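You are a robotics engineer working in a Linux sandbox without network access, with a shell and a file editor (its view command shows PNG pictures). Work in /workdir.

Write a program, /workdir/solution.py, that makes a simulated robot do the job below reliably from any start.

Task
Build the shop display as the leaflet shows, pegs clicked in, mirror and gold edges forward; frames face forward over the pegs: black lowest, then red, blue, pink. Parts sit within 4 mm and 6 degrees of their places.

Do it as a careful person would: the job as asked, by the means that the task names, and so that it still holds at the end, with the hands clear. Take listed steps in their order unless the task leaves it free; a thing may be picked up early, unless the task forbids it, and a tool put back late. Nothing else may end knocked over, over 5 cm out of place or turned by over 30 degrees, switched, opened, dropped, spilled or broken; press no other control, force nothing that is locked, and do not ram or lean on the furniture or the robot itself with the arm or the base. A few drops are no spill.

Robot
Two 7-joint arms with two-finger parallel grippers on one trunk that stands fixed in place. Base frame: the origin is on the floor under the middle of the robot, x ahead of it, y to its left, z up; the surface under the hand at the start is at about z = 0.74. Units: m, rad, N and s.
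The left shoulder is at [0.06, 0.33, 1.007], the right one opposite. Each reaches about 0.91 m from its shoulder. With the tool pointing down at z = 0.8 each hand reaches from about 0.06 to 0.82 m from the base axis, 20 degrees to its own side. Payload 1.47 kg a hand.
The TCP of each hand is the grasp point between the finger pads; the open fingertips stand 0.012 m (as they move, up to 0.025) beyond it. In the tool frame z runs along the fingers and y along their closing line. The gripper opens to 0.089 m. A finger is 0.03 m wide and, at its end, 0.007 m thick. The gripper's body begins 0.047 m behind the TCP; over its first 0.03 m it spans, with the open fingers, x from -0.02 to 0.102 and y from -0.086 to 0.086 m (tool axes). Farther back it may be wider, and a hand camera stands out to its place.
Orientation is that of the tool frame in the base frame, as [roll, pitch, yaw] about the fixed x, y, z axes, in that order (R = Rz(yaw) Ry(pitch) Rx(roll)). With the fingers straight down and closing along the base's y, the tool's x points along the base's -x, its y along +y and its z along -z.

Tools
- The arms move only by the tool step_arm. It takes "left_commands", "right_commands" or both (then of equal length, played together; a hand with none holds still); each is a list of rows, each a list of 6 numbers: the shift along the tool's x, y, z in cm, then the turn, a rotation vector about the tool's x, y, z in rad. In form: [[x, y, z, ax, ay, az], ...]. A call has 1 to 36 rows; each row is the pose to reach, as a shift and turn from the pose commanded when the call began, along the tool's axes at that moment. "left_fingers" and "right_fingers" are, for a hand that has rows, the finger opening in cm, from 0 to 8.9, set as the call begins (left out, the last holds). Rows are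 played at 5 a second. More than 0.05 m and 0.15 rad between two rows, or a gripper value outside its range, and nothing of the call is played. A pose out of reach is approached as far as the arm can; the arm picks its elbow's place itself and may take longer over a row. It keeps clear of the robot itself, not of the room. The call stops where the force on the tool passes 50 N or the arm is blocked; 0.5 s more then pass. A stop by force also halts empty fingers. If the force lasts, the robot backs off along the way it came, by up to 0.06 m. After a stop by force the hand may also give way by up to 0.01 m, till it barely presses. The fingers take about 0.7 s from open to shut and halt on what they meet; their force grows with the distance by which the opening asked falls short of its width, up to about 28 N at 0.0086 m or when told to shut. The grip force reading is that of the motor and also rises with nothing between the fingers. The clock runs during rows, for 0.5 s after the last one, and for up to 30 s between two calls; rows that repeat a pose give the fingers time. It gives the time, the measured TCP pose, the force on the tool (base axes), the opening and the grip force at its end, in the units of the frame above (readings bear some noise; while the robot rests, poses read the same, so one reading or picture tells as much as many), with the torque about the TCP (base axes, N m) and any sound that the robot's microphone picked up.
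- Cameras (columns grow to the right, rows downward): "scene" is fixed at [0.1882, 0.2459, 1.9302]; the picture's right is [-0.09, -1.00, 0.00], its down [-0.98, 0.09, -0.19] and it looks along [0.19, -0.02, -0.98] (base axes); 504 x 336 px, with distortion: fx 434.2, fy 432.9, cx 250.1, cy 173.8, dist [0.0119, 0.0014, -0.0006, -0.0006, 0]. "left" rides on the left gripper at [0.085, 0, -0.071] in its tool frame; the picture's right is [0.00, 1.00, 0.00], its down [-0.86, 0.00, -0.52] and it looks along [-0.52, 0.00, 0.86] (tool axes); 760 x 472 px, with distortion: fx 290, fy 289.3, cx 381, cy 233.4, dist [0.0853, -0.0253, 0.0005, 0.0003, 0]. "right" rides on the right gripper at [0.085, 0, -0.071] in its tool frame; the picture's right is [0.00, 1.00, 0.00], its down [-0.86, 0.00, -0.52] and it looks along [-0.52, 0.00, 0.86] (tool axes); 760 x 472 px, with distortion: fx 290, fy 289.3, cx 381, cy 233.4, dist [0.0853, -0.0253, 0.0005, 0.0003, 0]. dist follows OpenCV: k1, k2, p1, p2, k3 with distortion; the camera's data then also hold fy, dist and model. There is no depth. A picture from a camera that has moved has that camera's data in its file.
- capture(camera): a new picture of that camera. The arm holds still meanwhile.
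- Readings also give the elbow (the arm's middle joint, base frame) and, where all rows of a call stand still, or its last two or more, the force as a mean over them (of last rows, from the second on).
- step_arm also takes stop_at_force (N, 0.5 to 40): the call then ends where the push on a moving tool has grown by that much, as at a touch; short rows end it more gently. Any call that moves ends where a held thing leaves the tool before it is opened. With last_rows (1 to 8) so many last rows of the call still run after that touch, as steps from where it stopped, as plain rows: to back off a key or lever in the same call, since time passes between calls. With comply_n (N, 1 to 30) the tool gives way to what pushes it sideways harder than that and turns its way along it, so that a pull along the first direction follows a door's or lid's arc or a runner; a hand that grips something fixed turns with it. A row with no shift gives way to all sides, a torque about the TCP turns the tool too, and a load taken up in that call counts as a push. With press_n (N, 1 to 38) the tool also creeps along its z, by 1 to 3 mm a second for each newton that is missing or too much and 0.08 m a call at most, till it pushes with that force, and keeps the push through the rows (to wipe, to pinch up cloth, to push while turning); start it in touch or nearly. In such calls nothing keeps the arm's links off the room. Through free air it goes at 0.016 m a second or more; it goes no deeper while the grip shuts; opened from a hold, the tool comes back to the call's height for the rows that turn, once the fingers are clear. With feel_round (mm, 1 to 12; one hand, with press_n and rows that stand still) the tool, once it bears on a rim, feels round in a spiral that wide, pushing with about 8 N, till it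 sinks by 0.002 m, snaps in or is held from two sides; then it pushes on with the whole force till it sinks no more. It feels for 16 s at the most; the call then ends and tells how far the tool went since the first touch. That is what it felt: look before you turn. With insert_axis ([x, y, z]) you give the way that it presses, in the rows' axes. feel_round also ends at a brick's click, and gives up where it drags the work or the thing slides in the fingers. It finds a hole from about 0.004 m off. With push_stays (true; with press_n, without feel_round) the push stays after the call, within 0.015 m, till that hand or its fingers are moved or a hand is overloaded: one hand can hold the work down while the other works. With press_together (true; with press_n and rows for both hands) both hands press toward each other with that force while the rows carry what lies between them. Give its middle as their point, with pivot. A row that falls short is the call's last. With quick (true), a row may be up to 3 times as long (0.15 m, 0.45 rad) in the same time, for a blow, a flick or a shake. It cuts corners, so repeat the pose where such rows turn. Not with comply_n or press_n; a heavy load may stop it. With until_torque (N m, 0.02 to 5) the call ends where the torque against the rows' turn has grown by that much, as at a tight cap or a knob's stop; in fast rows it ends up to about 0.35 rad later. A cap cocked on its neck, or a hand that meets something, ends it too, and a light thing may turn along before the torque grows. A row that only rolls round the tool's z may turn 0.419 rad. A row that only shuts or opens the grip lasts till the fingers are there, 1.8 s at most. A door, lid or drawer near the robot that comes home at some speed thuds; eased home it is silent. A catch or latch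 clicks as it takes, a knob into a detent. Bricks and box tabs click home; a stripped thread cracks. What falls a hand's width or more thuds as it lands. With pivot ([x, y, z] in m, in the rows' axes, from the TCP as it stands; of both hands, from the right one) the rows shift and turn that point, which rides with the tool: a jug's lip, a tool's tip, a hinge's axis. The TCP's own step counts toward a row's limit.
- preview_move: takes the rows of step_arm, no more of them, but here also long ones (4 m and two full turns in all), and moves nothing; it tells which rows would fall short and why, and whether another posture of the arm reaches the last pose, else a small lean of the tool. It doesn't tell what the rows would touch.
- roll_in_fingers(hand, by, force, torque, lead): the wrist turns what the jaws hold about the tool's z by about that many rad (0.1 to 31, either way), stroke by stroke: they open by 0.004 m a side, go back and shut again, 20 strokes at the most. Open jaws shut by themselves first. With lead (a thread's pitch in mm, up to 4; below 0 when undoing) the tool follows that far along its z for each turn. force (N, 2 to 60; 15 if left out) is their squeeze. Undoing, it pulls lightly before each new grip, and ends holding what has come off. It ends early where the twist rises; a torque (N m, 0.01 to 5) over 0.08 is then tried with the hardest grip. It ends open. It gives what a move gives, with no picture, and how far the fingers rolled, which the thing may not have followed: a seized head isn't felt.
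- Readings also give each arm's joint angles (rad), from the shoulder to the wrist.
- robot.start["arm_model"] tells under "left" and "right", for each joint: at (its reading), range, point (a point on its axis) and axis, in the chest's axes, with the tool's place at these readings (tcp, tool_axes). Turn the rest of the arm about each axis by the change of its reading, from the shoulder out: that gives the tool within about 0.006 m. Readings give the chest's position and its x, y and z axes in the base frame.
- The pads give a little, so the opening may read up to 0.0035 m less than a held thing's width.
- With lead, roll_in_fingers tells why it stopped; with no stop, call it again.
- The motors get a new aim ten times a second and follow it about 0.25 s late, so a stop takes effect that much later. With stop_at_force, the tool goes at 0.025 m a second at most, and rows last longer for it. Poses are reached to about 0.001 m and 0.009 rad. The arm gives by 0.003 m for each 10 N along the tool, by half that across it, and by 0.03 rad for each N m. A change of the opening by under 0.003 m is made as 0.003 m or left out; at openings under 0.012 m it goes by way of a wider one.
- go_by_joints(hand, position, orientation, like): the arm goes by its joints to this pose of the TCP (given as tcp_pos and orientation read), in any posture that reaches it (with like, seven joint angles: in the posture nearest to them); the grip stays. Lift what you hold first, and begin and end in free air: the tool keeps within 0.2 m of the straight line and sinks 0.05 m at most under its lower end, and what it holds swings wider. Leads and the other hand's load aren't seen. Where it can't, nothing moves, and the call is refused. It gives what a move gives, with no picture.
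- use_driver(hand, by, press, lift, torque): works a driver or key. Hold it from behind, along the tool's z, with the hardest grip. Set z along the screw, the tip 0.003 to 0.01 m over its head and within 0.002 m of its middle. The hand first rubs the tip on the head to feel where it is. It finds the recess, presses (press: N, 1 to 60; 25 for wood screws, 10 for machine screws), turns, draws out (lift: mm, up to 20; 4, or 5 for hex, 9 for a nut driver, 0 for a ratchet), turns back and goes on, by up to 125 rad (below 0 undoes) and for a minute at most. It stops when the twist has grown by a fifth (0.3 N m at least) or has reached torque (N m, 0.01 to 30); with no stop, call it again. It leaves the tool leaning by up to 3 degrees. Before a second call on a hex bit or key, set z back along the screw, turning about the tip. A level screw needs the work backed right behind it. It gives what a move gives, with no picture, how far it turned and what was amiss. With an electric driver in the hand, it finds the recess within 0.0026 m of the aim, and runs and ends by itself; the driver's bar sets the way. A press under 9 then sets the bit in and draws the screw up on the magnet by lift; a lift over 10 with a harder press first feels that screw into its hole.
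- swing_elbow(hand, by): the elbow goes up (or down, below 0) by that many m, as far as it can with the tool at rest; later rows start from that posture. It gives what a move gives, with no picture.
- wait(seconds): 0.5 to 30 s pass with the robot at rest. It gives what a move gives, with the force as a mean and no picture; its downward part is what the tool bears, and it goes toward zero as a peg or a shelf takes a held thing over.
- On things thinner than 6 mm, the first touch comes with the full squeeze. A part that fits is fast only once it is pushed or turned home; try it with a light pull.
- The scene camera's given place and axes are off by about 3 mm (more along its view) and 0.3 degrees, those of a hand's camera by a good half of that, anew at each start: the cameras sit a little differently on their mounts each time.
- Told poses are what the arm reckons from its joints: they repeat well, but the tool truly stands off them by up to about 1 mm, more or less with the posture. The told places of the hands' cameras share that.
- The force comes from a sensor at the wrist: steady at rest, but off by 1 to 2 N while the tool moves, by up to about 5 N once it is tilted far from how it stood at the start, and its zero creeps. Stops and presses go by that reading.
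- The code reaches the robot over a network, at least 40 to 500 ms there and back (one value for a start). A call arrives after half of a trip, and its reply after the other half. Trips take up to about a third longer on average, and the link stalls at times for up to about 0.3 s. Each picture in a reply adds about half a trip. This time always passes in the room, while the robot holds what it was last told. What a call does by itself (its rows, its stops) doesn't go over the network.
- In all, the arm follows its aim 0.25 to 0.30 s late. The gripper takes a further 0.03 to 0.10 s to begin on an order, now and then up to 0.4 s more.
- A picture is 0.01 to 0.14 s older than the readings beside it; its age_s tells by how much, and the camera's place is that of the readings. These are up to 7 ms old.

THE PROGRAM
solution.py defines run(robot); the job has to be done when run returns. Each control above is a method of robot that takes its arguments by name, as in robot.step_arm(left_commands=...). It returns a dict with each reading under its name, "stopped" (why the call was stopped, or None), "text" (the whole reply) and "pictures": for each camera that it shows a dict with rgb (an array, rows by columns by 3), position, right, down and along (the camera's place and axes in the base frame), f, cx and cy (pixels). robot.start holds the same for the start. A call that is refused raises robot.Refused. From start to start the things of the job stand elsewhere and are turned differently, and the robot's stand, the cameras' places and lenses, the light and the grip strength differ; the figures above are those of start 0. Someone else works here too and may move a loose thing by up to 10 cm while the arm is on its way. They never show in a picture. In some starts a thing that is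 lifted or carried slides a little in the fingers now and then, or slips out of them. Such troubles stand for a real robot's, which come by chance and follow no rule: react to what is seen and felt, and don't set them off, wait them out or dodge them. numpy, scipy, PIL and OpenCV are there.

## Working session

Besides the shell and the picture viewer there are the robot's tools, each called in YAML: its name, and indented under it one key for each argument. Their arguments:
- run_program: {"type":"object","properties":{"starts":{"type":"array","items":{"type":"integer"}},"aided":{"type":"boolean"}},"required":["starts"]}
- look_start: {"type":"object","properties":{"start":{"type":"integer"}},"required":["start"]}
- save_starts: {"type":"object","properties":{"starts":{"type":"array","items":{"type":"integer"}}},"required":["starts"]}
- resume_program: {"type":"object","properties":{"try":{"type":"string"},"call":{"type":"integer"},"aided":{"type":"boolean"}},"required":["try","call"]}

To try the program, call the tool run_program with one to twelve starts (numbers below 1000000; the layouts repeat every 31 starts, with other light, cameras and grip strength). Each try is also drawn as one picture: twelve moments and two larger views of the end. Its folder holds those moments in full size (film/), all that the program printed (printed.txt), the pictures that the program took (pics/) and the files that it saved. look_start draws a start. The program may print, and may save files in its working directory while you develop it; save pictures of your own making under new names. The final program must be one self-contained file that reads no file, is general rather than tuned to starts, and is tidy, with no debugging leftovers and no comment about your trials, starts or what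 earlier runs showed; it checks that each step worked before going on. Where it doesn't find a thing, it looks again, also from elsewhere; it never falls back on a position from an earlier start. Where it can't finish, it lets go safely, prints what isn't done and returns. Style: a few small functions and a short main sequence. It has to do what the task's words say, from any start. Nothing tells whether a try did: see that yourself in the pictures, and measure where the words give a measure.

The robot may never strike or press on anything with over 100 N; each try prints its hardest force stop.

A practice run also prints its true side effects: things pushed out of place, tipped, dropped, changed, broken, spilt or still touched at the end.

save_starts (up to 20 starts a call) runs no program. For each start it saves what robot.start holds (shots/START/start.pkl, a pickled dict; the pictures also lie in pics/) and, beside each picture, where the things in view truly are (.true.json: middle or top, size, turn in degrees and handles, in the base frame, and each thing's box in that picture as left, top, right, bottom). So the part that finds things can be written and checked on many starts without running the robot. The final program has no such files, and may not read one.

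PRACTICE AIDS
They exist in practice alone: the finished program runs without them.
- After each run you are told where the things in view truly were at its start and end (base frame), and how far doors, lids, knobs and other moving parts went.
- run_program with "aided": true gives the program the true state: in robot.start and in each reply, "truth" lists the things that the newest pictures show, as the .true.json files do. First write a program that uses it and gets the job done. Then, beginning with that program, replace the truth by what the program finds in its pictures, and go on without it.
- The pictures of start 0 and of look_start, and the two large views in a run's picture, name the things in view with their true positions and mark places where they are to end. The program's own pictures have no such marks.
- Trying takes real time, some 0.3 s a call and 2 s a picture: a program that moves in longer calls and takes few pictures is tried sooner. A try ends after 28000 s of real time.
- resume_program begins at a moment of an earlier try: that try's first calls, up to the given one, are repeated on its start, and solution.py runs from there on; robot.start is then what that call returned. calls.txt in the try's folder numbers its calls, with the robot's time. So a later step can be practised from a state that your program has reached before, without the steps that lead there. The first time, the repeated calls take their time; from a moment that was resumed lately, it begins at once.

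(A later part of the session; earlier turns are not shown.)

```bash
cd /workdir && cat src/c_arms.py; cat dev/trace.py; cat dev/wrap.txt; cat dev/rp.py
```

```text
# ---------------------------------------------------------------- the arms

CURVE = np.array([[math.comb(5, k) * t ** k * (1 - t) ** (5 - k) for k in range(6)] for t in np.linspace(0, 1, 49)])


class Trouble(Exception):
    """A step has not worked."""


class NoWay(Trouble):
    """A hand can't get to a pose."""


class Chain:
    """The joints of one arm: where they put the tool, and which angles reach a pose."""
    EASY = np.array([1.1, -0.3, -0.7, 2.0, 0, 1.3, 0])
    PULL = np.array([0, 0.15, 0.08, 0, 0.05, 0, 0])

    def __init__(self, model, chest):
        self.zero = np.array(model['at'])
        self.points, self.axes = place(chest, np.array(model['point'])), unit(model['axis'] @ chest[:3, :3].T)
        self.tool = chest @ pose(model['tcp'], turn_of(np.transpose(model['tool_axes'])))
        self.low, self.high = np.transpose(model['range']) + [[0.15], [-0.15]]
        self.low[3], self.low[6], self.high[6] = 0.5, self.low[6] + 0.07, self.high[6] - 0.07
        self.twists = np.zeros((7, 1, 4, 4))
        self.twists[:, 0, :3] = np.dstack([np.cross(np.eye(3), self.axes[:, None]), np.cross(self.points, self.axes)])

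    def forward(self, joints):
        """The tool's pose, and a point and the axis of each joint."""
        angles = (joints - self.zero).T[..., None, None]
        turns = np.eye(4) + np.sin(angles) * self.twists + (1 - np.cos(angles)) * (self.twists @ self.twists)
        frames = np.stack(list(itertools.accumulate(turns, np.matmul)), 1)
        points, axes = (np.einsum('njab,jb->nja', frames[..., :3, :3], v) for v in (self.points, self.axes))
        return frames[:, -1] @ self.tool, points + frames[..., :3, 3], axes

    def solve(self, tools, near=None):
        """Angles with the elbow up, and whether they reach each pose with room left in all joints."""
        joints = np.broadcast_to(self.EASY if near is None else near, (len(tools), 7)).copy()
        for stage in range(24):
            now, points, axes = self.forward(joints)
            errors = np.c_[(tools - now)[:, :3, 3], 0.3 * (tools - now)[:, :3, 2]]
            slopes = np.dstack([np.cross(axes, now[:, None, :3, 3] - points), 0.3 * np.cross(axes, now[:, None, :3, 2])])
            drift = self.PULL * (self.EASY - joints) * (near is None and stage < 16)
            left = errors[..., None] - slopes.swapaxes(1, 2) @ drift[..., None]
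            steps = (slopes @ np.linalg.solve(slopes.swapaxes(1, 2) @ slopes + 4e-4 * np.eye(6), left))[..., 0] + drift
            steps /= np.maximum(1, np.abs(steps).max(1, keepdims=True) / 0.5)
            joints = np.clip(joints + steps, self.low, self.high)
        roll = np.arctan2((np.cross(now[:, :3, 0], tools[:, :3, 0]) * axes[:, 6]).sum(1), (now * tools)[:, :3, 0].sum(1))
        joints[:, 6] = (joints[:, 6] + roll + math.pi) % (2 * math.pi) - math.pi
        return joints, (length(errors) < 1.5 * MM) & (np.abs(joints[:, 6]) < self.high[6])

    def track(self, joints, tools):
        """The angles that the robot gets to along a path, as it turns its joints by the least amounts."""
        trail = []
        for tool in tools:
            for _ in range(3):
                (now,), (points,), (axes,) = self.forward(joints[None])
                slopes = np.c_[np.cross(axes, now[:3, 3] - points), axes]
                error = np.r_[(tool - now)[:3, 3], turn_of(tool @ inverse(now))]
                joints = joints + slopes @ np.linalg.solve(slopes.T @ slopes + 1e-5 * np.eye(6), error)
            trail.append(joints)
        return np.array(trail)

    def overrun(self, trail, tools):
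        """How much the joints fail these poses, and come nearer to the ends of their ranges than is safe or than at first."""
        beyond, missed = np.maximum(self.low - trail, trail - self.high) - 0.05, offset(self.forward(trail)[0], tools)[0] - MM
        return np.maximum(0, beyond - np.maximum(0, beyond[0] + 0.02)).max() + np.maximum(0, missed).sum()

    def links(self, joints, first=1):
        """Cubes along the arm from the elbow to the gripper, or from the upper arm on."""
        tools, points, _ = self.forward(joints)
        forearm = np.linspace(points[:, 3], points[:, 4], 5)
        centres = np.stack([points[:, [1, 3]].mean(1), *forearm, place(tools, -0.25 * Z), place(tools, -0.19 * Z)], 1)
        cubes = np.tile(joined(box('white', half, half, half) for half in (60, 65, 60, 55, 50, 52, 45, 40)), (len(joints), 1))
        cubes['pose'][..., :3, 3] = centres
        return cubes[:, first:]


def strain(joints, bend=0.5):
    """A cost for a nearly stretched arm, and for a wrist that is less bent than this or near the end of its turn."""
    return np.maximum(0, np.c_[1 - joints[:, 3], bend - joints[:, 5], np.abs(joints[:, 6]) - 2.5]) @ (4, 3 * bend, 3)


def straight(start, end, step):
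    turn = turn_of(inverse(start) @ end)
    count = math.ceil(max(length((end - start)[:3, 3]) / step, length(turn) / min(0.12, 4 * step), 1))
    shares = np.linspace(0, 1, count + 1)[1:, None]
    return pose(shares * (end - start)[:3, 3]) @ start @ pose(turn=shares * turn)


def offset(a, b, point=np.zeros(3)):
    """How far a point of a body lies apart in two poses, and the angle between them."""
    return length(place(a, point) - place(b, point)), length(turn_of(inverse(a) @ b))


class Arm:
    """One arm with its gripper and camera. Rows count from the commanded pose, which is kept as its aim."""
    GIVE = np.array([0.2, 0.2, 0.45]) * MM  # For each newton along the tool's axes.

    def __init__(self, robot, side):
        self.robot, self.side, self.sign = robot, side, 1 if side == 'left' else -1
        start, picture = robot.start, robot.start['pictures'][side]
        self.chain = Chain(start['arm_model'][side], pose_of(*start['chest axes'], start['chest position']))
        self.read(start)
        self.aim, self.idle, self.gain, self.held, self.grip, self.clicks = self.pose, self.load, 1, None, None, 0
        self.mount = inverse(self.pose) @ pose_of(*(picture[key] for key in ('right', 'down', 'along', 'position')))

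    def read(self, reply):
        at, angles, joints, self.width, force, moment = (reply[f'{self.side}_{name}'] for name in (
            'tcp_pos', 'orientation', 'joint angles', 'gripper_width', 'force', 'moment'))
        self.pose = pose(at, Rotation.from_euler('xyz', angles).as_rotvec())
        self.joints, self.load = np.array(joints), np.array([force, moment])

    def rest(self):
        """Where the hand waits: out of the way or, with a load, high over the bench. Its wrist turns no more than need be."""
        tool = pointing_down(0.45, 0.36 * self.sign, 1.2) if self.held else pointing_down(0.3, 0.62 * self.sign, 1.12)
        return self.chain.forward(np.c_[self.chain.solve(tool[None])[0][:, :6], np.clip(self.joints[6], -2.4, 2.4)])[0][0]

    def parked(self):
        return offset(self.aim, self.rest())[0] < 0.02

    def hand(self):
        """The gripper and what it holds, in the tool frame."""
        load = [moved(self.held.kind.shape.boxes, self.grip)] if self.held else []
        return joined([gripper(self.width), *load])

    def bodies(self, joints):
        return np.hstack([moved(self.hand(), self.chain.forward(joints)[0]), self.chain.links(joints)])

    def boxes(self):
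        return joined([moved(self.hand(), self.pose), self.chain.links(self.joints[None], 0)[0]])

    def astray(self):
        """How far the arm has worked itself from the posture that its moves are planned with; too far from 1 on."""
        elbows = self.chain.forward(np.r_[self.chain.solve(self.aim[None])[0], [self.joints]])[1][:, 3]
        return max(length(elbows[0] - elbows[1]) / 0.13, np.abs(self.joints[[0, 2]]).max() - 1.2)

    def straighten(self, obstacles):
        """Goes back to the planned posture with the hand where it is, if there is room for that."""
        (joints,), (reached,) = self.chain.solve(self.aim[None])
        if reached and clearance(self.bodies(np.linspace(self.joints, joints, 12)), obstacles, 0.07).min() > 0.06:
            angles = Rotation.from_matrix(self.aim[:3, :3]).as_euler('xyz').tolist()
            with contextlib.suppress(self.robot.Refused):
                self.heed(self.robot.go_by_joints(hand=self.side, position=self.aim[:3, 3].tolist(), orientation=angles, like=joints.tolist()))
                self.settle()

    def play(self, poses, opening=None, **options):
        """Goes through the poses, and tells whether it was stopped short."""
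        if opening is not None:
            options[f'{self.side}_fingers'] = 100 * np.clip(opening, 0, 0.089)
        for rows in np.array_split(poses, math.ceil(len(poses) / 36)):
            steps = inverse(self.aim) @ rows
            options[f'{self.side}_commands'] = np.c_[100 * steps[:, :3, 3], turn_of(steps)].tolist()
            try:
                reply = self.robot.step_arm(**options)
            except self.robot.Refused as refusal:
                raise NoWay(f'the {self.side} arm refused: {refusal}') from None
            self.read(reply)
            stopped, nearest = reply['stopped'] or 'out of reach' in reply['text'], rows[offset(rows, self.pose)[0].argmin()]
            on_line = pose((self.pose - nearest)[:3, 3]) @ nearest
            self.aim = on_line if "row's line" in reply['text'] else self.pose if stopped else rows[-1]
            self.heed(reply)
            if stopped:
                return True
        return False

    def heed(self, reply):
        """Counts clicks and keeps up with the held thing. Raises Trouble if that has slipped out."""
        self.clicks += 'snap' in reply['text']
        self.read(self.robot.wait(seconds=1) if 'left the tool' in reply['text'] else reply)
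        if self.held:
            thing, thing.pose = self.held, self.pose @ self.grip
            if self.width < 1.5 * MM:
                self.held, thing.fallen, thing.lost, thing.pose = None, True, True, lowered(thing)
                self.set_fingers(0.03)
                raise Trouble(f'the {thing.kind.name} slipped out of the fingers')

    def settle(self):
        """In free air: takes the load as idle, and the measured pose as the aim where the two have come apart."""
        apart, angle = offset(self.pose, self.aim)
        self.idle = self.load
        self.aim = self.pose if angle > 0.012 else pose((self.pose - self.aim)[:3, 3] * (apart > 2 * MM)) @ self.aim

    def through(self, goals, step):
        return np.concatenate([straight(a, b, step) for a, b in zip([self.aim, *goals], goals)])

    def shift(self, by, step=0.015):
        self.play(self.through([pose(by) @ self.aim], step))

    def creep(self, goals, step, force):
        """Goes slowly from goal to goal, counting from the measured pose, and tells whether it has met that force."""
        return self.play(self.through(goals @ inverse(self.pose) @ self.aim, step), stop_at_force=force)

    def follow(self, path, opening):
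        """Goes along a route and tells whether it got to the end. If it didn't, it goes back a little the way it came."""
        path = np.r_[self.through(path[:1], 0.04), path[1:]]
        trail, stopped = np.r_[[self.aim], path], self.play(path, opening)
        if stopped:
            done = sum(offset(trail, self.pose) * np.array([[1], [0.3]])).argmin()
            self.play(self.through(trail[max(done - 1, 0)::-1][:4], 0.045))
        self.settle()
        return not stopped

    def set_fingers(self, opening):
        self.play(np.array([self.aim] * 2), opening)

    def bear(self, force, rounds):
        """Presses down with a force, and with none sideways, until that is reached, something clicks or gives way."""
        clicks, axes, start = self.clicks, self.aim[:3, :3], self.pose
        for _ in range(rounds):
            excess = (self.load - self.idle)[0] - force * Z
            if length(excess) > 1.5 + 0.1 * force and self.clicks == clicks and offset(self.pose, start)[0] < 4 * MM:
                self.shift(axes @ (self.GIVE * (excess @ axes)), 0.003)

    def feel_round(self, force):
        """Presses down and feels round for the opening."""
        if not self.play(np.array([self.aim] * 5), press_n=force, feel_round=3, insert_axis=(-self.aim[2, :3]).tolist()):
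            self.bear(2, 2)
            self.aim = self.pose

    def route(self, goal, obstacles):
        """Poses along a curve to the goal that keeps clear of the obstacles and within the joints' ranges, or None.

        Ever higher arches are tried first. Then the best of them is bent at random, with less and less room demanded.
        """
        last, reached = self.chain.solve(goal[None])
        ends, ends_at = np.r_[[self.joints], last], np.array([self.aim, goal])
        guides, near, room = ends_at[[0, 0, 1, 1]], ends[[0, 0, 1, 1]], clearance(self.bodies(ends), obstacles)[:, None] - 2 * MM

        def lack(joints, ease):
            path = self.chain.forward(joints)[0]
            away = np.array([sum(offset(path, end) * np.array([[1], [0.1]])) for end in ends_at])
            wanted = np.minimum(0.02 * ease, (room + 0.15 * ease * away).min(0))
            wayward = np.r_[min(0.2, *ends_at[:, 0, 3] - 0.02) - path[:, 0, 3], path[:, 2, 3] - max(1.33, *ends_at[:, 2, 3] + 0.02)]
            return np.maximum(0, np.r_[wanted - clearance(self.bodies(joints), obstacles), wayward]).sum(), away.min(0)

        heights = guides[:, 2, 3] - guides[:, 2, 3].min()
        arches = [np.outer(np.maximum(0, rise - heights), Z) for rise in (0, 0.03, 0.06, 0.1, 0.15, 0.2, 0.27)]
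        least, best, checks = math.inf, None, 0
        for ease in np.linspace(1, 0.3, 150) if reached[0] else ():
            shifts = arches.pop(0) if arches else best + RANDOM.normal(size=(4, 3)) * 0.05 * (RANDOM.random((4, 1)) < 0.6)
            bends = np.c_[self.chain.solve(pose(np.clip(shifts, -0.2, 0.3)) @ guides, near)[0][:, :6], near[:, 6]]
            joints = CURVE @ np.r_[ends[:1], np.clip(bends, near - 1.2, near + 1.2), ends[1:]]
            short, away = lack(joints, ease)
            if not short and checks < 25:
                path, checks = np.r_[self.paced(joints, away), goal[None]], checks + 1
                real = self.chain.track(self.joints, path)
                short = lack(real, 0.6 * ease)[0] + self.chain.overrun(real, path)
                if not short:
                    return path
            if short / ease < least:
                least, best = short / ease, shifts
        return None

    def paced(self, joints, away):
        """Poses along a path, as far apart as rows may be, but closer near its ends."""
        path = self.chain.forward(joints)[0]
        rows = (offset(path[:-1], path[1:]) / np.array([[0.044], [0.13]])).max(0)
        rows = np.r_[0, np.cumsum(rows * (1 + 1.5 * np.exp(-away[1:] / 0.03)))]
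        marks = np.linspace(0, rows[-1], math.ceil(rows[-1]) + 2)[1:]
        return self.chain.forward(np.transpose([np.interp(marks, rows, angles) for angles in joints.T]))[0]

    def picture(self):
        return self.robot.capture(camera=self.side)['pictures'][self.side]

    def view(self, picture, tool, in_the_way=()):
        return View(picture, tool @ self.mount, joined([moved(gripper(self.width)[:-1], tool), *in_the_way]), self.gain)

    def calibrate(self, pictures):
        """Takes the camera's brightness from the green top and its true mount from the open fingers."""
        red, green, blue = np.concatenate([picture['rgb'][::4, ::4].reshape(-1, 3) for picture in pictures]).T.astype(float)
        self.gain = (160 / np.percentile(green[(green > 1.35 * red) & (green > 1.05 * blue) & (green > 50)], 75)) ** 0.8
        self.mount = calibrated(self.mount, [View(picture, self.mount, joined([]), self.gain) for picture in pictures], self.width)


def raised(where, height):
    return pose(height * Z) @ where


def lowered(thing):
    """The pose of a thing if it went straight down to the bench."""
    return raised(thing.pose, TABLE - corners(thing.boxes())[..., 2].min())


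def pointing_down(x, y, z, outward=0):
    return pose((x, y, z), -outward * Y) @ pose(turn=math.pi * X)


# ================================================================ DEV TRACE (not part of the final program)
import pickle, time, traceback
_T = dict(call=0, clock=0.0, depth=0, truth=[], vis=0, cpu=time.process_time())
_LOG, _EV = open('log.txt', 'w', buffering=1), open('events.pkl', 'wb')
def _f(v, k=1000, d=1): return '(' + ' '.join(f'{x * k:.{d}f}' for x in np.ravel(v)) + ')'
def _log(s): _LOG.write(f"{_T['clock']:6.0f} #{_T['call']:<4d}" + ' ' * _T['depth'] + s + '\n')
_NAMES = {'plinth': 'plinth', 'side panel': 'side panel', 'shelf': 'shelf', 'peg': 'peg', 'mirror': 'mirror panel', 'header': 'header', 'name plate': 'name plate'}
def _truth(thing):
    key = 'frame' if 'frame' in thing.kind.name else _NAMES.get(thing.kind.name)
    c = [t for t in _T['truth'] if key and key in t.get('name', '') and 'centre' in t]
    if not c or thing.pose is None: return ''
    mine = place(thing.pose, np.array([0, 2.5, 23.3]) * MM) if key == 'frame' else thing.centre()
    t = min(c, key=lambda t: length(mine - t['centre']))
    return f" | est-true {_f(mine - t['centre'])} yaw {t.get('yaw')} tilt {t.get('tilt')}"
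def _where(T):
    return f"{_f(T[:3, 3], d=0)} yaw {math.degrees(math.atan2(T[1, 0], T[0, 0])):.1f} tilt {math.degrees(math.acos(np.clip(T[2, 2], -1, 1))):.1f}"
def _show(a):
    if isinstance(a, Thing): return a.kind.name + '@' + ('?' if a.pose is None else _f(a.centre(), d=0))
    if isinstance(a, Seat): return f'seat {a.kind.name} {_f(a.at[:3, 3], d=0)}'
    if isinstance(a, Arm): return a.side
    if isinstance(a, Kind): return a.name
    if isinstance(a, Hold): return f"{a.arm.side} grasp at{_f(a.grasp['at'], d=0)} z{_f(a.grasp['entry'][:3, 2], 1, 2)} x{_f(a.grasp['entry'][:3, 0], 1, 2)} w{a.grasp['width'] * 1000:.0f}" + ' lean' * bool(np.abs(a.grasp['entry'] - a.grasp['tool']).max() > 1e-6)
    if isinstance(a, Plan): return f'plan {a.cost:.1f} ' + ' > '.join(_show(h) for h in (a.first, a.second) if h) + ('' if a.spot is None else ' spot ' + _where(a.spot))
    if isinstance(a, np.ndarray) and a.shape == (4, 4): return _where(a)
    if isinstance(a, (float, int, bool, np.bool_)): return f'{a:.3g}'
    return ''
def _state(bench): return [(t.kind.name, t.pose, t.lost, t.fallen, next((k for k, s in enumerate(bench.seats) if s.thing is t), None)) for t in bench.things]
def _wrap(name, owner=None):
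    f = getattr(owner, name) if owner else globals()[name]
    def g(*a, **k):
        _log(name + ' ' + ' '.join(filter(None, map(_show, a)))); _T['depth'] += 1; t0 = time.process_time()
        if name in ('bring', 'prepare', 'seek', 'inspect'):
            b = a[0]; pickle.dump(dict(kind='state', name=name, call=_T['call'], things=_state(b), outline=b.outline, arms=[(x.aim, x.joints, x.width, x.mount, x.gain) for x in b.arms]), _EV)
        try:
            r = f(*a, **k)
            extra = ''
            if name == 'track': extra = _where(a[1].pose) + _truth(a[1])
            if name == 'track_held': extra = _where(a[1].held.pose) + _truth(a[1].held)
            if name == 'sits_right': extra = _where(a[2].pose) + _truth(a[2])
            if name == 'survey':
                for t in a[0].things: _log(f'  {t.kind.name} {_where(t.pose)} {"LOST" * bool(t.lost)}')
            if name in ('best_plan', 'choose_site', 'plan_aside'): extra = f'cpu {time.process_time() - t0:.1f}'
            if _show(r) or extra: _log('= ' + _show(r) + ' ' + extra)
            return r
        except Trouble as e:
            if not getattr(e, 'told', 0): _log('TROUBLE ' + str(e)); e.told = 1
            raise
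        finally: _T['depth'] -= 1
    setattr(owner, name, g) if owner else globals().__setitem__(name, g)
for _n in _WRAP.split():
    if _n in globals(): _wrap(_n)
_wrap('straighten', Arm); _wrap('move', Bench); _wrap('feel_round', Arm); _wrap('bear', Arm); _wrap('park', Bench)
_misfit = misfit
def misfit(thing, where):
    r = _misfit(thing, where); k = offset(thing.pose, where @ thing.kind.twins, thing.kind.shape.centre)[1].argmin(); d = inverse(where) @ thing.pose @ inverse(thing.kind.twins[k])
    _log(f'misfit {r:.2f} {_f(place(d, thing.kind.shape.centre) - thing.kind.shape.centre)} {_f(turn_of(d), 57.3)}'); return r
_vinit = View.__init__
def _view(self, picture, *a): _vinit(self, picture, *a); self.file = picture.get('file')
View.__init__ = _view
_shape_of, _SHAPES = shape_of, {}
def shape_of(*seats):
    r = _shape_of(*seats); _SHAPES[id(r)] = [next(k for k, s in enumerate(leaflet_seats()) if s.kind is seat.kind and np.allclose(s.at, seat.at)) for seat in seats]; return r
def _names(shape): return _SHAPES.get(id(shape)) or next((k.name for k in KINDS.values() if k.shape is shape), '')
def _vision(name):
    f = globals()[name]
    def g(shape, views, others, *a, **k):
        _T['vis'] += 1; t0 = time.process_time()
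        try: r = f(shape, views, others, *a, **k)
        finally: _T['vis'] -= 1
        if not _T['vis']:
            s = a[0] if name == 'fit' else a[0][0]
            _log(f'{name} share {r.share:.2f} of {r.expected}' + ('' if name == 'find' else f' moved {_f(place(r.pose, shape.centre) - place(s, shape.centre))} {_f(turn_of(r.pose @ inverse(s)), 57.3)}') + f' cpu {time.process_time() - t0:.1f}')
            pickle.dump(dict(kind=name, call=_T['call'], names=_names(shape), boxes=shape.boxes, views=[(v.file, v.camera, v.robot_boxes, v.gain) for v in views], others=others,
                             args=[vars(x) if isinstance(x, Play) else None if callable(x) else x for x in a], result=vars(r), truth=_T['truth']), _EV); _EV.flush()
        return r
    globals()[name] = g
for _n in ('fit', 'refit', 'find'): _vision(_n)
class _Enough(BaseException): pass
class _Skip(Exception): pass
_fill, _attempt = fill, attempt
def attempt(step, bench, *a):
    if _T.get('seat', 0) >= 3 and step is bring: raise _Skip
    if _T.get('all', 0) >= 9: raise _Enough
    def counted(*a):
        try: step(*a)
        except Trouble as e:
            if not any(w in str(e) for w in ('not where it was', 'slipped', 'no room')): _T['seat'] = _T.get('seat', 0) + 1; _T['all'] = _T.get('all', 0) + 1
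            raise
    _attempt(counted, bench, *a)
def fill(bench, seat):
    _T['seat'] = 0
    if all(s.thing or s.kind.shape is PEG for s in seat.on) and not (seat.kind.shape is PEG and _T.get('nopeg')):
        try: _fill(bench, seat)
        except (Trouble, _Skip) as e: print('GAVE UP', seat.kind.name); _log('GAVE UP ' + seat.kind.name); _T['nopeg'] = _T.get('nopeg') or seat.kind.shape is PEG
    _T['seat'] = 0
_inspect = inspect
def inspect(bench):
    if all(s.thing for s in bench.seats): _inspect(bench)
class _Robot:
    def __init__(self, robot): self._r = robot
    def __getattr__(self, name):
        f = getattr(self._r, name)
        if name in ('start', 'Refused'): return f
        def g(**k):
            if _T['clock'] > _LIMIT: raise _Enough
            r = f(**k); _T['call'] += 1; _T['clock'] = r.get('clock', _T['clock'])
            if name == 'capture':
                r['pictures'][k['camera']]['file'] = f"{_T['call']:03d}_{k['camera']}"; _T['truth'] = r.get('truth') or []; _log('picture ' + k['camera'])
            else:
                s = k.get('hand') or ('left' if 'left_commands' in k else 'right')
                opt = ' '.join(f'{a.split("_")[-1] if "fing" in a else a}={np.round(b, 1)}' for a, b in k.items() if 'commands' not in a and a not in ('insert_axis', 'hand', 'position', 'orientation', 'like'))
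                heard = ' '.join(l for l in r['text'].split('\n') if "reach" in l or l.split(":")[0] not in r or l.startswith('stopped') and r['stopped'])
                _log(f"{name[:4]} {s[0]} n={len(k.get(s + '_commands', ()))} {opt} -> {_f(r[s + '_tcp_pos'])} F{_f(r[s + '_force'], 1)}{' M' + _f(r[s + '_moment'], 1, 2) if r['stopped'] else ''}{' SNAP' * ('snap' in r['text'])} w{r[s + '_gripper_width'] * 1000:.1f} {heard[:230]}" + (' q' + _f(r[s + '_joint angles'], 1, 2) if len(k.get(s + '_commands', ())) > 6 and 'stop_at_force' not in k else ''))
            return r
        return g
_run = run
def run(robot):
    try: _run(_Robot(robot))
    except _Enough: print('time limit')
    except Exception: _log(traceback.format_exc()); print(traceback.format_exc()[-400:])
    print(f"clock {_T['clock']:.0f} calls {_T['call']} cpu {time.process_time() - _T['cpu']:.0f}")
overview survey track track_held seek look_at best_plan choose_site close_on let_go take_hold take_over reach_in hand_over put_down seat_pose insert work_in find_hole search_round measure click_in sits_right confirm draw_display empty_hands set_aside unblock make_room prepare bring inspect draw_shelf# replay helpers for traced runs
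import sys; sys.path.insert(0,'/workdir'); sys.path.insert(0,'/workdir/dev')
from dv import *; from geo import loadpic; from mont import mont; import pickle,re,time
S=load('h'); np.set_printoptions(precision=2,suppress=True,linewidth=170)
class Run:
    def __init__(r,name):
        r.dir='/workdir/runs/'+(name if 'start' in name else name.replace('_','_start')); r.ev=[]; f=open(r.dir+'/events.pkl','rb')
        while True:
            try: r.ev.append(pickle.load(f))
            except Exception: break
        mine=[f'{int(m[1]):03d}_{m[2]}' for m in (re.match(r'\s*\d+ #(\d+)\s+picture (\w+)',l) for l in open(r.dir+'/log.txt')) if m]
        files=sorted((p[:-4] for p in glob.glob(r.dir+'/pics/*.png') if not p.split('/')[-1].startswith('000')),key=lambda p:int(p.split('/')[-1].split('_')[0]))
        r.files=dict(zip(mine,files)); r.cache={}
    def view(r,v):
        key=(v[0],v[1].tobytes())
        if key not in r.cache: r.cache[key]=S.View(loadpic(r.files[v[0]]),*v[1:])
        return r.cache[key]
    def at(r,call,kind=None): return [e for e in r.ev if e['call']==call and e['kind']!='state' and kind in (None,e['kind'])]
    def args(r,e): return shape(e['boxes']),[r.view(v) for v in e['views']],e['others'],*[S.Play(**a) if isinstance(a,dict) else a for a in e['args']]
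    def pic(r,call): return [f for k,f in r.files.items() if int(k.split('_')[0])==call][0]+'.png'
    def bench(r,call,name=None):
        e=[e for e in r.ev if e['kind']=='state' and e['call']<=call and name in (None,e['name'])][-1]; s=int(r.dir.split('start')[1])%31
        class R: start=pickle.load(open(f'/workdir/shots/{s}/start.pkl','rb'))
        B=S.Bench(R); B.outline=e['outline']; kinds={**S.KINDS,**{k.name:k for g in S.STOCK for k,_ in g}}
        for n,p,l,f,k in e['things']:
            B.things.append(S.Thing(kinds[n],p,l,f))
            if k is not None: B.seats[k].thing=B.things[-1]
        for a,(aim,q,w,m,g) in zip(B.arms,e['arms']): a.aim=a.pose=aim; a.joints=q; a.width=w; a.mount=m; a.gain=g
        return B
_shapes={}
def shape(boxes):
    for sh in [k.shape for k in S.KINDS.values()]:
        if sh.boxes.shape==boxes.shape and (sh.boxes['paint']==boxes['paint']).all() and np.abs(sh.boxes['pose']-boxes['pose']).max()<0.002: return sh
    if boxes.tobytes() not in _shapes: _shapes[boxes.tobytes()]=S.Shape(boxes)
    return _shapes[boxes.tobytes()]
def ov(v,items,others=None,sc=2,crop=True,pad=40):
    im=overlay(S,v,items,others,sc)[::-1,::-1]
    if crop:
        px,d=v.project(np.concatenate([S.place(T,sh.corners) for sh,T in items])); px=px[d>0.02]
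        if len(px):
            a=np.clip(px.min(0)-pad,0,[700,420]).astype(int)*sc; b=np.maximum(np.clip(px.max(0)+pad,0,[760,472]).astype(int)*sc,a+50); im=im[a[1]:b[1],a[0]:b[0]]
    return im.copy()
def show(r,calls,kinds=('refit','fit','find'),W=620,cols=3,out='view/a.png',pad=30):
    ims,labels=[],[]
    for c in calls:
        c,idx=(c if isinstance(c,tuple) else (c,None))
        for k,e in enumerate(r.at(c)):
            if e['kind'] in kinds and (idx is None or k==idx):
                sh,vs,others,*_=r.args(e)
                for v in vs[:3]:
                    im=ov(v,[(sh,e['result']['pose'])],others,3,True,pad); s=min(W/im.shape[1],W*0.65/im.shape[0])
                    ims.append(cv2.resize(im,None,fx=s,fy=s,interpolation=cv2.INTER_AREA if s<1 else cv2.INTER_CUBIC)); labels.append(f"{c}.{k} {e['result']['matched']/(e['result']['expected']+4):.2f}")
    mont(ims,min(cols,len(ims)),out,labels=labels)
if __name__=='__main__':
    show(Run(sys.argv[1]),[tuple(map(int,a.split('.'))) if '.' in a else int(a) for a in sys.argv[2:]])
```

```bash
cd /workdir && cat dev/lg.py /tmp/raw.sh; grep -nE "bring|inspect|TROUBLE|GAVE|prepare" runs/024_start14/log.txt | tail -32 | cut -c1-170
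```

```text
import sys,re
# lg.py RUN from to : compact log
run=sys.argv[1]; a=int(sys.argv[2]) if len(sys.argv)>2 else 0; b=int(sys.argv[3]) if len(sys.argv)>3 else 10**9; deep=int(sys.argv[4]) if len(sys.argv)>4 else 99
out=[]
for l in open('/workdir/runs/'+run.replace('_','_start')+'/log.txt'):
    m=re.match(r'\s*(\d+) #(\d+)\s*?( *)(\S.*)',l[:].rstrip())
    if not m: out.append(l.rstrip()); continue
    t,c=int(m[1]),int(m[2]); s=m[4]; depth=len(l[12:])-len(l[12:].lstrip())
    if not a<=c<=b or depth>deep and 'TROUBLE' not in s: continue
    if s.startswith(('picture','seat_pose')): continue
    s=re.sub(r' cpu 0\.\d','',s); s=re.sub(r' q\(.*\)','',s); s=re.sub(r'; the commanded pose.*','',s); s=re.sub(r'stopped in row (\d+) \(\w+ hand\):',r'STOP\1',s)
    s=s.replace('the force on the tool changed by as much as was asked','touch').replace('stop_at_force','saf').replace('refit share ','').replace('(0 0 0) yaw 0.0 tilt 0.0','').replace('est-true','e-t').replace('-0.0','0').replace('0.0 ','0 ')
    if out and (s.startswith('=') or m[4].startswith('refit') and re.search(r'\btrack',out[-1]) and 'moved' not in out[-1] or m[4].startswith('step') and re.match(r'\S+ +(move|close_on|let_go|feel_down)',out[-1])): out[-1]+=' '+s
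    else: out.append(f'{c}'+' '*(1+depth)+s)
print('\n'.join(out))
#!/bin/bash
awk -v a=$2 -v b=$3 '{c=substr($2,2)+0; if(c>=a&&c<=b)print}' /workdir/runs/${1/_/_start}/log.txt | grep -v -E 'picture|seat_pose' | sed -E 's/^ *[0-9]+ #//; s/ +/ /g; s/; the commanded.*q\(/ q(/; s/-0\.0+ /0 /g' | cut -c1-${4:-220}
93:    41 #19  prepare 
97:    41 #19  bring seat side panel (78 9 8)
187:   107 #39  bring seat side panel (-78 9 8)
272:   138 #57  prepare 
308:   170 #67  bring seat shelf (0 -77 42)
406:   213 #89  bring seat shelf (0 -27 70)
491:   239 #105 bring seat shelf (0 23 98)
588:   279 #127 bring seat shelf (0 73 126)
614:   298 #137    TROUBLE the shelf slipped out of the fingers
652:   317 #145 bring seat shelf (0 73 126)
737:   350 #164 bring seat peg (0 -88 42)
776:   383 #178 bring seat peg (0 -88 42)
788:   388 #181   TROUBLE the peg is not where it was
790:   388 #181 bring seat peg (0 -88 42)
833:   423 #196 bring seat peg (0 -88 42)
937:   509 #235 bring seat peg (0 -38 70)
1047:   607 #277 bring seat peg (0 12 98)
1154:   688 #317 bring seat peg (0 62 126)
1196:   721 #333 bring seat peg (0 62 126)
1300:   809 #373 bring seat mirror (0 109 124)
1384:   847 #390 bring seat header (0 109 224)
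1477:   896 #411 bring seat name plate (0 -116 10)
1562:   935 #429 bring seat black frame (0 -86 47)
1672:  1002 #453   TROUBLE the black frame does not sit right
1674:  1002 #453 bring seat black frame (0 -86 47)
1702:  1027 #464    TROUBLE the black frame slipped out of the fingers
1989:  1258 #544  TROUBLE the black frame is nowhere to be seen
1991:  1258 #544 bring seat black frame (0 -86 47)
```

```bash
cd /workdir && grep -nE "bring|inspect|TROUBLE|GAVE|prepare|unblock|make_room" runs/024_start11/log.txt | cut -c1-170 | head -50
```

```text
90:    38 #18  prepare 
93:    38 #18   make_room 
94:    38 #18    unblock peg@(535 27 746)
95:    38 #18     TROUBLE the hands can not get at the peg
97:    38 #18  bring seat side panel (78 9 8)
186:    85 #37  bring seat side panel (-78 9 8)
271:   115 #55  prepare 
274:   115 #55   make_room 
275:   115 #55    unblock peg@(535 27 746)
276:   115 #55     TROUBLE the hands can not get at the peg
278:   115 #55  bring seat shelf (0 -77 42)
366:   145 #74  bring seat shelf (0 -27 70)
449:   171 #90  bring seat shelf (0 23 98)
537:   199 #109 bring seat shelf (0 73 126)
617:   225 #125 bring seat peg (0 -88 42)
725:   311 #165 bring seat peg (0 -38 70)
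832:   404 #204 bring seat peg (0 12 98)
849:   421 #209   TROUBLE the peg is not where it was
851:   421 #209 bring seat peg (0 12 98)
963:   513 #252 bring seat peg (0 62 126)
966:   513 #252  unblock peg@(535 27 746)
967:   513 #252   TROUBLE the hands can not get at the peg
969:   513 #252 bring seat peg (0 62 126)
972:   513 #252  unblock peg@(535 27 746)
973:   513 #252   TROUBLE the hands can not get at the peg
975:   513 #252 bring seat peg (0 62 126)
978:   513 #252  unblock peg@(535 27 746)
979:   513 #252   TROUBLE the hands can not get at the peg
981:   513 #252 GAVE UP peg
982:   513 #252 bring seat mirror (0 109 124)
1126:   602 #285 bring seat header (0 109 224)
1216:   646 #306 bring seat name plate (0 -116 10)
1305:   694 #326 bring seat black frame (0 -86 47)
1391:   736 #345 bring seat red frame (0 -36 75)
1486:   792 #368 bring seat blue frame (0 14 103)
1581:   845 #391 bring seat pink frame (0 64 131)
```

```bash
cd /workdir && python dev/lg.py 024_14 429 480 | cut -c1-200
```

```text
429   sits_right seat name plate (0 -116 10) name plate@(512 245 765)
429     track plinth@(627 242 750) 0.004 0.59 of 360 moved (0.4 -0.1 -0.4) (0 0 -0.4) =  (627 242 740) yaw -91.1 tilt 0 | e-t (-0.6 -0.3 -0.4) yaw -91.0 tilt 0
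429     fit share 0.53 of 63 moved (1.0 0.2 0.1) (0 0 0.0) = (512 244 750) yaw -91.1 tilt 0.0
429    0.85 of 73 moved (0.4 -0.8 2.2) (-0.1 -1.1 -0.2)
429    misfit 0.21 (0.1 0.2 0.1) (0.9 0 0.2) = 1 (513 244 750) yaw -90.9 tilt 0.9 | e-t (0.7 -0.1 -0.2) yaw -91.0 tilt 0
429 bring seat black frame (0 -86 47)
429  best_plan black frame@(842 77 763) = plan 10.1 right grasp at(36 5 28) z(-0.50 0.37 -0.78) x(0.87 0.21 -0.45) w18 lean
429  take_hold black frame@(842 77 763) right grasp at(36 5 28) z(-0.50 0.37 -0.78) x(0.87 0.21 -0.45) w18 lean
429   park left
429    move left (300 620 1120) yaw -104.4 tilt 180.0 step l n=21  -> (299.4 619.7 1120.2) F(1.0 0.2 -0.8) w10.8 
430   move right (799 47 832) yaw -91.7 tilt 141.7 0.0387 step r n=27  -> (798.9 47.4 831.5) F(0.2 -0.2 0.0) w19.6  step r n=2 fingers=3.9 -> (798.9 47.2 831.5) F(0 -0.3 0.1) w38.4
433   track black frame@(842 77 763) 0.58 of 291 moved (1.0 0.2 0.1) (0 0 0.7) =  (834 79 740) yaw -104.7 tilt 0 | e-t (1.6 -1.4 -0.1) yaw -105.0 tilt 0
434   step r n=11 saf=6 -> (820.6 41.0 786.8) F(0.1 -0.1 0.2) w38.4
435   track black frame@(843 77 763) 0.51 of 220 moved (0.3 -0.6 0.0) (0 0 -0.1) =  (835 79 740) yaw -104.8 tilt 0 | e-t (1.9 -1.9 0) yaw -105.0 tilt 0
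435   close_on right black frame@(843 76 763) step r n=2 fingers=0 -> (820.4 41.5 788.1) F(0.2 -0.2 2.2) w19.6 step r n=6  -> (820 41.2 825.5) F(-0.2 0 -0.4) w19.6
437  insert right seat black frame (0 -86 47) 
437   park left
437   move right (545 204 879) yaw -91.1 tilt 150.0 step r n=23  -> (546.4 203.5 878.5) F(0.2 -0.3 -0.1) w19.2 
438   track_held right
439    fit share 0.21 of 175 moved (0.1 0 -0.1) (0 -1.9 1.9)
439    fit share 0.24 of 191 moved (0.8 -1.3 -3.4) (0 -2.6 1.8)
439    look_at 0.224
439     move left (506 338 949) yaw -6.3 tilt 133.4 step l n=19  -> (505.6 337.7 948.2) F(0.8 0 -0.7) w10.8 
441    0.48 of 375 moved (-6.0 0 -2.2) (-5.0 15.4 8.1)
441    park left
441     move left (300 620 1120) yaw -36.8 tilt 180.0 step l n=14  -> (298.8 619.7 1120.2) F(0.9 0 -0.8) w10.8  =  (530 240 829) yaw -82.3 tilt 16.2 | e-t (1.8 -2.7 -5.0) yaw -84.0 tilt 21
442    track plinth@(627 242 750) 0.004 0.60 of 419 moved (0.4 0.1 -0.4) (0 0 0.1) =  (628 242 740) yaw -91.0 tilt 0 | e-t (-0.1 -0.2 -0.4) yaw -91.0 tilt 0
442    fit share 0.62 of 216 moved (0.5 0.1 0.1) (0 0 0.1) = (542 243 787) yaw -90.9 tilt 0.0
442   misfit 12.39 (0.3 -6.1 39.2) (-15.3 -5.1 8.0)
443   step r n=20 saf=5 -> (539.0 202.3 856.1) F(0.2 -0.4 -0.1) w19.2
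443   track_held right 0
444    fit share 0.33 of 149 moved (-0.5 0.1 -0.4) (0.9 4.1 -0.6)
444    fit share 0.40 of 149 moved (-0.8 2.7 -0.8) (1.2 3.5 0.6) =  (539 246 808) yaw -90.4 tilt 3.8 | e-t (1.3 0.1 -4.8) yaw -91.0 tilt 9
444    track plinth@(628 242 750) 0.004 0.68 of 233 moved (1.0 0.7 -0.5) (0 0 0.2) =  (629 243 739) yaw -90.8 tilt 0 | e-t (0.9 0.5 -0.5) yaw -91.0 tilt 0
444    fit share 0.72 of 138 moved (-0.1 -0.1 0.0) (0 0 0) = (543 244 786) yaw -90.9 tilt 0.0
444   misfit 6.63 (-2.5 -1.8 21.0) (-3.7 0.9 0.4)
444   work_in right black frame (539 200 835) yaw -87.3 tilt 140.2 0.0018
445    step r n=31 saf=3.5 -> (539.4 200.8 837.3) F(0.3 -0.2 1.2) M(0.00 0.03 0.03) w19.2 STOP31 touch = 1
445   track_held right 0
446    fit share 0.38 of 152 moved (-0.3 0.1 -0.1) (0 1.5 1.0)
446    fit share 0.37 of 152 moved (0.3 -2.0 1.4) (1.2 2.6 -0.2) =  (542 244 789) yaw -89.8 tilt 1.5 | e-t (1.3 0.1 -4.8) yaw -91.0 tilt 7
446    track plinth@(629 243 749) 0.004 0.62 of 192 moved (-0.1 0.5 -0.9) (0 0 0.2) =  (629 243 739) yaw -90.7 tilt 0 | e-t (0.8 1.1 -0.9) yaw -91.0 tilt 0
446    fit share 0.66 of 103 moved (-0.2 -0.1 0) (0 0 0) = (542 244 786) yaw -90.7 tilt 0.0
446   misfit 0.85 (-0.3 0.5 2.7) (-1.5 0 0.9)
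446   let_go right step r n=2 fingers=2.6 -> (539.4 200.8 837.2) F(0.3 -0.2 0.1) w26.0 step r n=5  -> (523.8 202.0 884.3) F(0.8 -0.8 0.2) w26.0 = (542 244 786) yaw -90.7 tilt 0.0
449  confirm seat black frame (0 -86 47) black frame@(552 244 812)
449   sits_right seat black frame (0 -86 47) black frame@(552 244 812)
449     track plinth@(629 243 749) 0.004 0.65 of 254 moved (0 -0.5 -0.7) (0 0 -0.1) =  (629 243 739) yaw -90.8 tilt 0 | e-t (0.8 0.6 -0.7) yaw -91.0 tilt 0
449     fit share 0.63 of 121 moved (0.1 0 0) (0 0 0.0) = (543 244 786) yaw -90.8 tilt 0.0
449    0.58 of 293 moved (2.6 -1.8 -1.3) (-0.3 -0.1 -4.0)
449    misfit 1.02 (1.3 2.8 1.0) (-1.4 -0.3 -3.0) = 0 (545 243 788) yaw -93.8 tilt 1.4 | e-t (0.9 -1.2 0.8) yaw -94.0 tilt 0
449   look_at 0.224
449    park left
449    move right (519 192 936) yaw -25.8 tilt 154.8 step r n=16  -> (517.8 191.8 936.8) F(0.3 -0.3 0.0) w26.0 
451   look_at 0.224
451    park left
451    move right (451 254 912) yaw 151.0 tilt 138.9 step r n=33  -> (450.6 253.4 911.5) F(0.1 -0.5 -0.1) w26.0 
453   sits_right seat black frame (0 -86 47) black frame@(555 242 811)
453     track plinth@(629 243 749) 0.004 0.63 of 425 moved (-0.5 -0.3 -0.2) (0 0 0) =  (628 242 740) yaw -90.8 tilt 0 | e-t (0.3 0.4 -0.2) yaw -91.0 tilt 0
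453     fit share 0.67 of 262 moved (0 0.1 0) (0 0 0) = (542 244 787) yaw -90.8 tilt 0.0
453    0.54 of 676 moved (0.3 1.9 -0.5) (0.2 -0.3 -0.1)
453    misfit 1.18 (-0.8 3.7 0.0) (-1.1 -0.1 -3.1) = 0 (545 245 787) yaw -93.9 tilt 1.1 | e-t (1.2 0.7 0.3) yaw -94.0 tilt 0
453   TROUBLE the black frame does not sit right
453 empty_hands
453 bring seat black frame (0 -86 47)
453  best_plan black frame@(555 244 810) = plan -0.1 left grasp at(54 4 24) z(-0.57 0.00 -0.82) x(-0.82 0.00 0.57) w16
453  take_hold black frame@(555 244 810) left grasp at(54 4 24) z(-0.57 0.00 -0.82) x(-0.82 0.00 0.57) w16
453   park right
453    move right (300 -620 1120) yaw 34.1 tilt 180.0 step r n=29  -> (299.0 -620.3 1119.3) F(0.3 0 0.0) w26.0 
454   move left (547 185 880) yaw 85.4 tilt 145.1 0.0265 step l n=22  -> (546.0 184.1 879.5) F(0.9 0.4 -0.3) w10.8  step l n=2 fingers=2.6 -> (546.6 184.9 879.4) F(0.9 0.3 -0.2) w26.8
457   track black frame@(555 244 810) 0.75 of 247 moved (-0.6 -0.8 0.0) (0 0 -0.1) =  (545 244 787) yaw -94.0 tilt 1.1 | e-t (0.6 -0.1 0.3) yaw -94.0 tilt 0
458   step l n=11 saf=6 -> (545.4 184.6 829.2) F(0.9 0.3 -0.2) w26.8
459   track black frame@(554 243 810) 0.64 of 266 moved (0.4 0.4 0.0) (0 -0.1 0) =  (545 244 787) yaw -94.0 tilt 1.0 | e-t (0.9 0.3 0.3) yaw -94.0 tilt 0
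459   close_on left black frame@(555 244 810) step l n=2 fingers=0 -> (545.5 184.3 829.6) F(0.8 0.4 0.1) w16.4 step l n=6  -> (545.1 184.2 869.6) F(0.7 0.3 -0.5) w16.4
461  insert left seat black frame (0 -86 47) 
461   park right
461   move left (545 183 871) yaw 89.2 tilt 145.0 step l n=5  -> (544.4 182.8 877.5) F(0.8 0.1 -0.2) M(0.03 0.08 0.05) w0 STOP4 the held thing left the tool
463    wait r n=0 seconds=1 -> (299.0 -620.2 1119.3) F(0.2 -0.5 -0.1) w26.0
464    step l n=2 fingers=3.0 -> (544.4 182.8 877.4) F(0.7 0.3 -0.1) w30.0
464    TROUBLE the black frame slipped out of the fingers
464 empty_hands
464 seek black frame@(550 243 763)
464  look_at 0.312
464   park right
464   move left (491 291 976) yaw 96.1 tilt 166.1 step l n=11  -> (491.0 291.1 975.9) F(1.0 0.2 -0.5) w30 
466  look_at 0.312
466   park right
466   move left (514 171 970) yaw -132.1 tilt 167.9 step l n=20  -> (507.9 229.7 967.4) F(0.6 0.3 -0.3) w30  step l n=19  -> (513.2 171.1 969.3) F(0.6 0.5 -0.6) w30 
469  search_round black frame@(550 243 763) 0.16
469   fit share 0.00 of 0 moved (0 0 0.0) (0 0 0.0)
469   find share 0.21 of 627
469   find share 0.33 of 559
469   find share 0.35 of 509
469   find share 0.34 of 466
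469   find share 0.27 of 461
469   find share 0.35 of 472
469   find share 0.34 of 424
469   find share 0.34 of 434
469   find share 0.40 of 410
469  look_at 0.224
469   park right
469   move left (450 185 889) yaw 162.0 tilt 156.2 step l n=14  -> (449.9 185.1 889.0) F(0.8 0.4 -0.4) w30 
471  look_at 0.224
471   park right
471   move left (536 184 896) yaw -115.4 tilt 160.9 step l n=17  -> (535.9 184.0 896.1) F(0.8 0 -0.4) w30 
473  measure black frame@(550 243 763) (501 220 738) yaw -88.8 tilt 8.0
473   0.15 of 496 moved (3.6 -2.0 -3.5) (-4.4 3.4 -2.0)
473   0.16 of 481 moved (-0.8 -3.0 -0.3) (0 0 0.2)
473  search_round black frame@(550 243 763) 0.16
473   fit share 0.00 of 0 moved (0 0 0.0) (0 0 0.0)
473   find share 0.21 of 627
473   find share 0.34 of 502
473   find share 0.36 of 521
473   find share 0.32 of 550
473   find share 0.38 of 430
473   find share 0.34 of 504
473   find share 0.35 of 500
473   find share 0.45 of 373
473   find share 0.34 of 401
473  look_at 0.224
473   park right
473   move left (469 254 903) yaw -154.6 tilt 167.2 step l n=12  -> (469.3 253.8 903.2) F(0.8 0.3 -0.4) w30 
475  look_at 0.224
475   park right
475   move left (534 231 903) yaw -60.9 tilt 165.3 step l n=20  -> (534.1 230.2 902.4) F(0.6 0.3 -0.2) w30 
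477  measure black frame@(550 243 763) (497 236 739) yaw 88.2 tilt 4.9
477   0.20 of 419 moved (-4.6 3.3 -9.3) (-7.4 -19.8 -1.7)
477  overview
477   park left
477    move left (300 620 1120) yaw -30.1 tilt 180.0 step l n=16  -> (299.7 619.8 1119.9) F(0.8 0 -0.5) w30 
478   move right (420 -178 1100) yaw 0 tilt 157.1 0.089 step r n=16  -> (419.8 -178.2 1098.5) F(0.1 -0.6 -0.1) w26.0  step r n=2 fingers=8.9 -> (419.9 -178.3 1098.4) F(0.2 -0.4 -0.2) w88.8
```

```bash
cd /workdir && export OMP_NUM_THREADS=1 && python dev/rp.py 024_14 469.9 469.3 473.0 && echo ok
```

```text
ok
```

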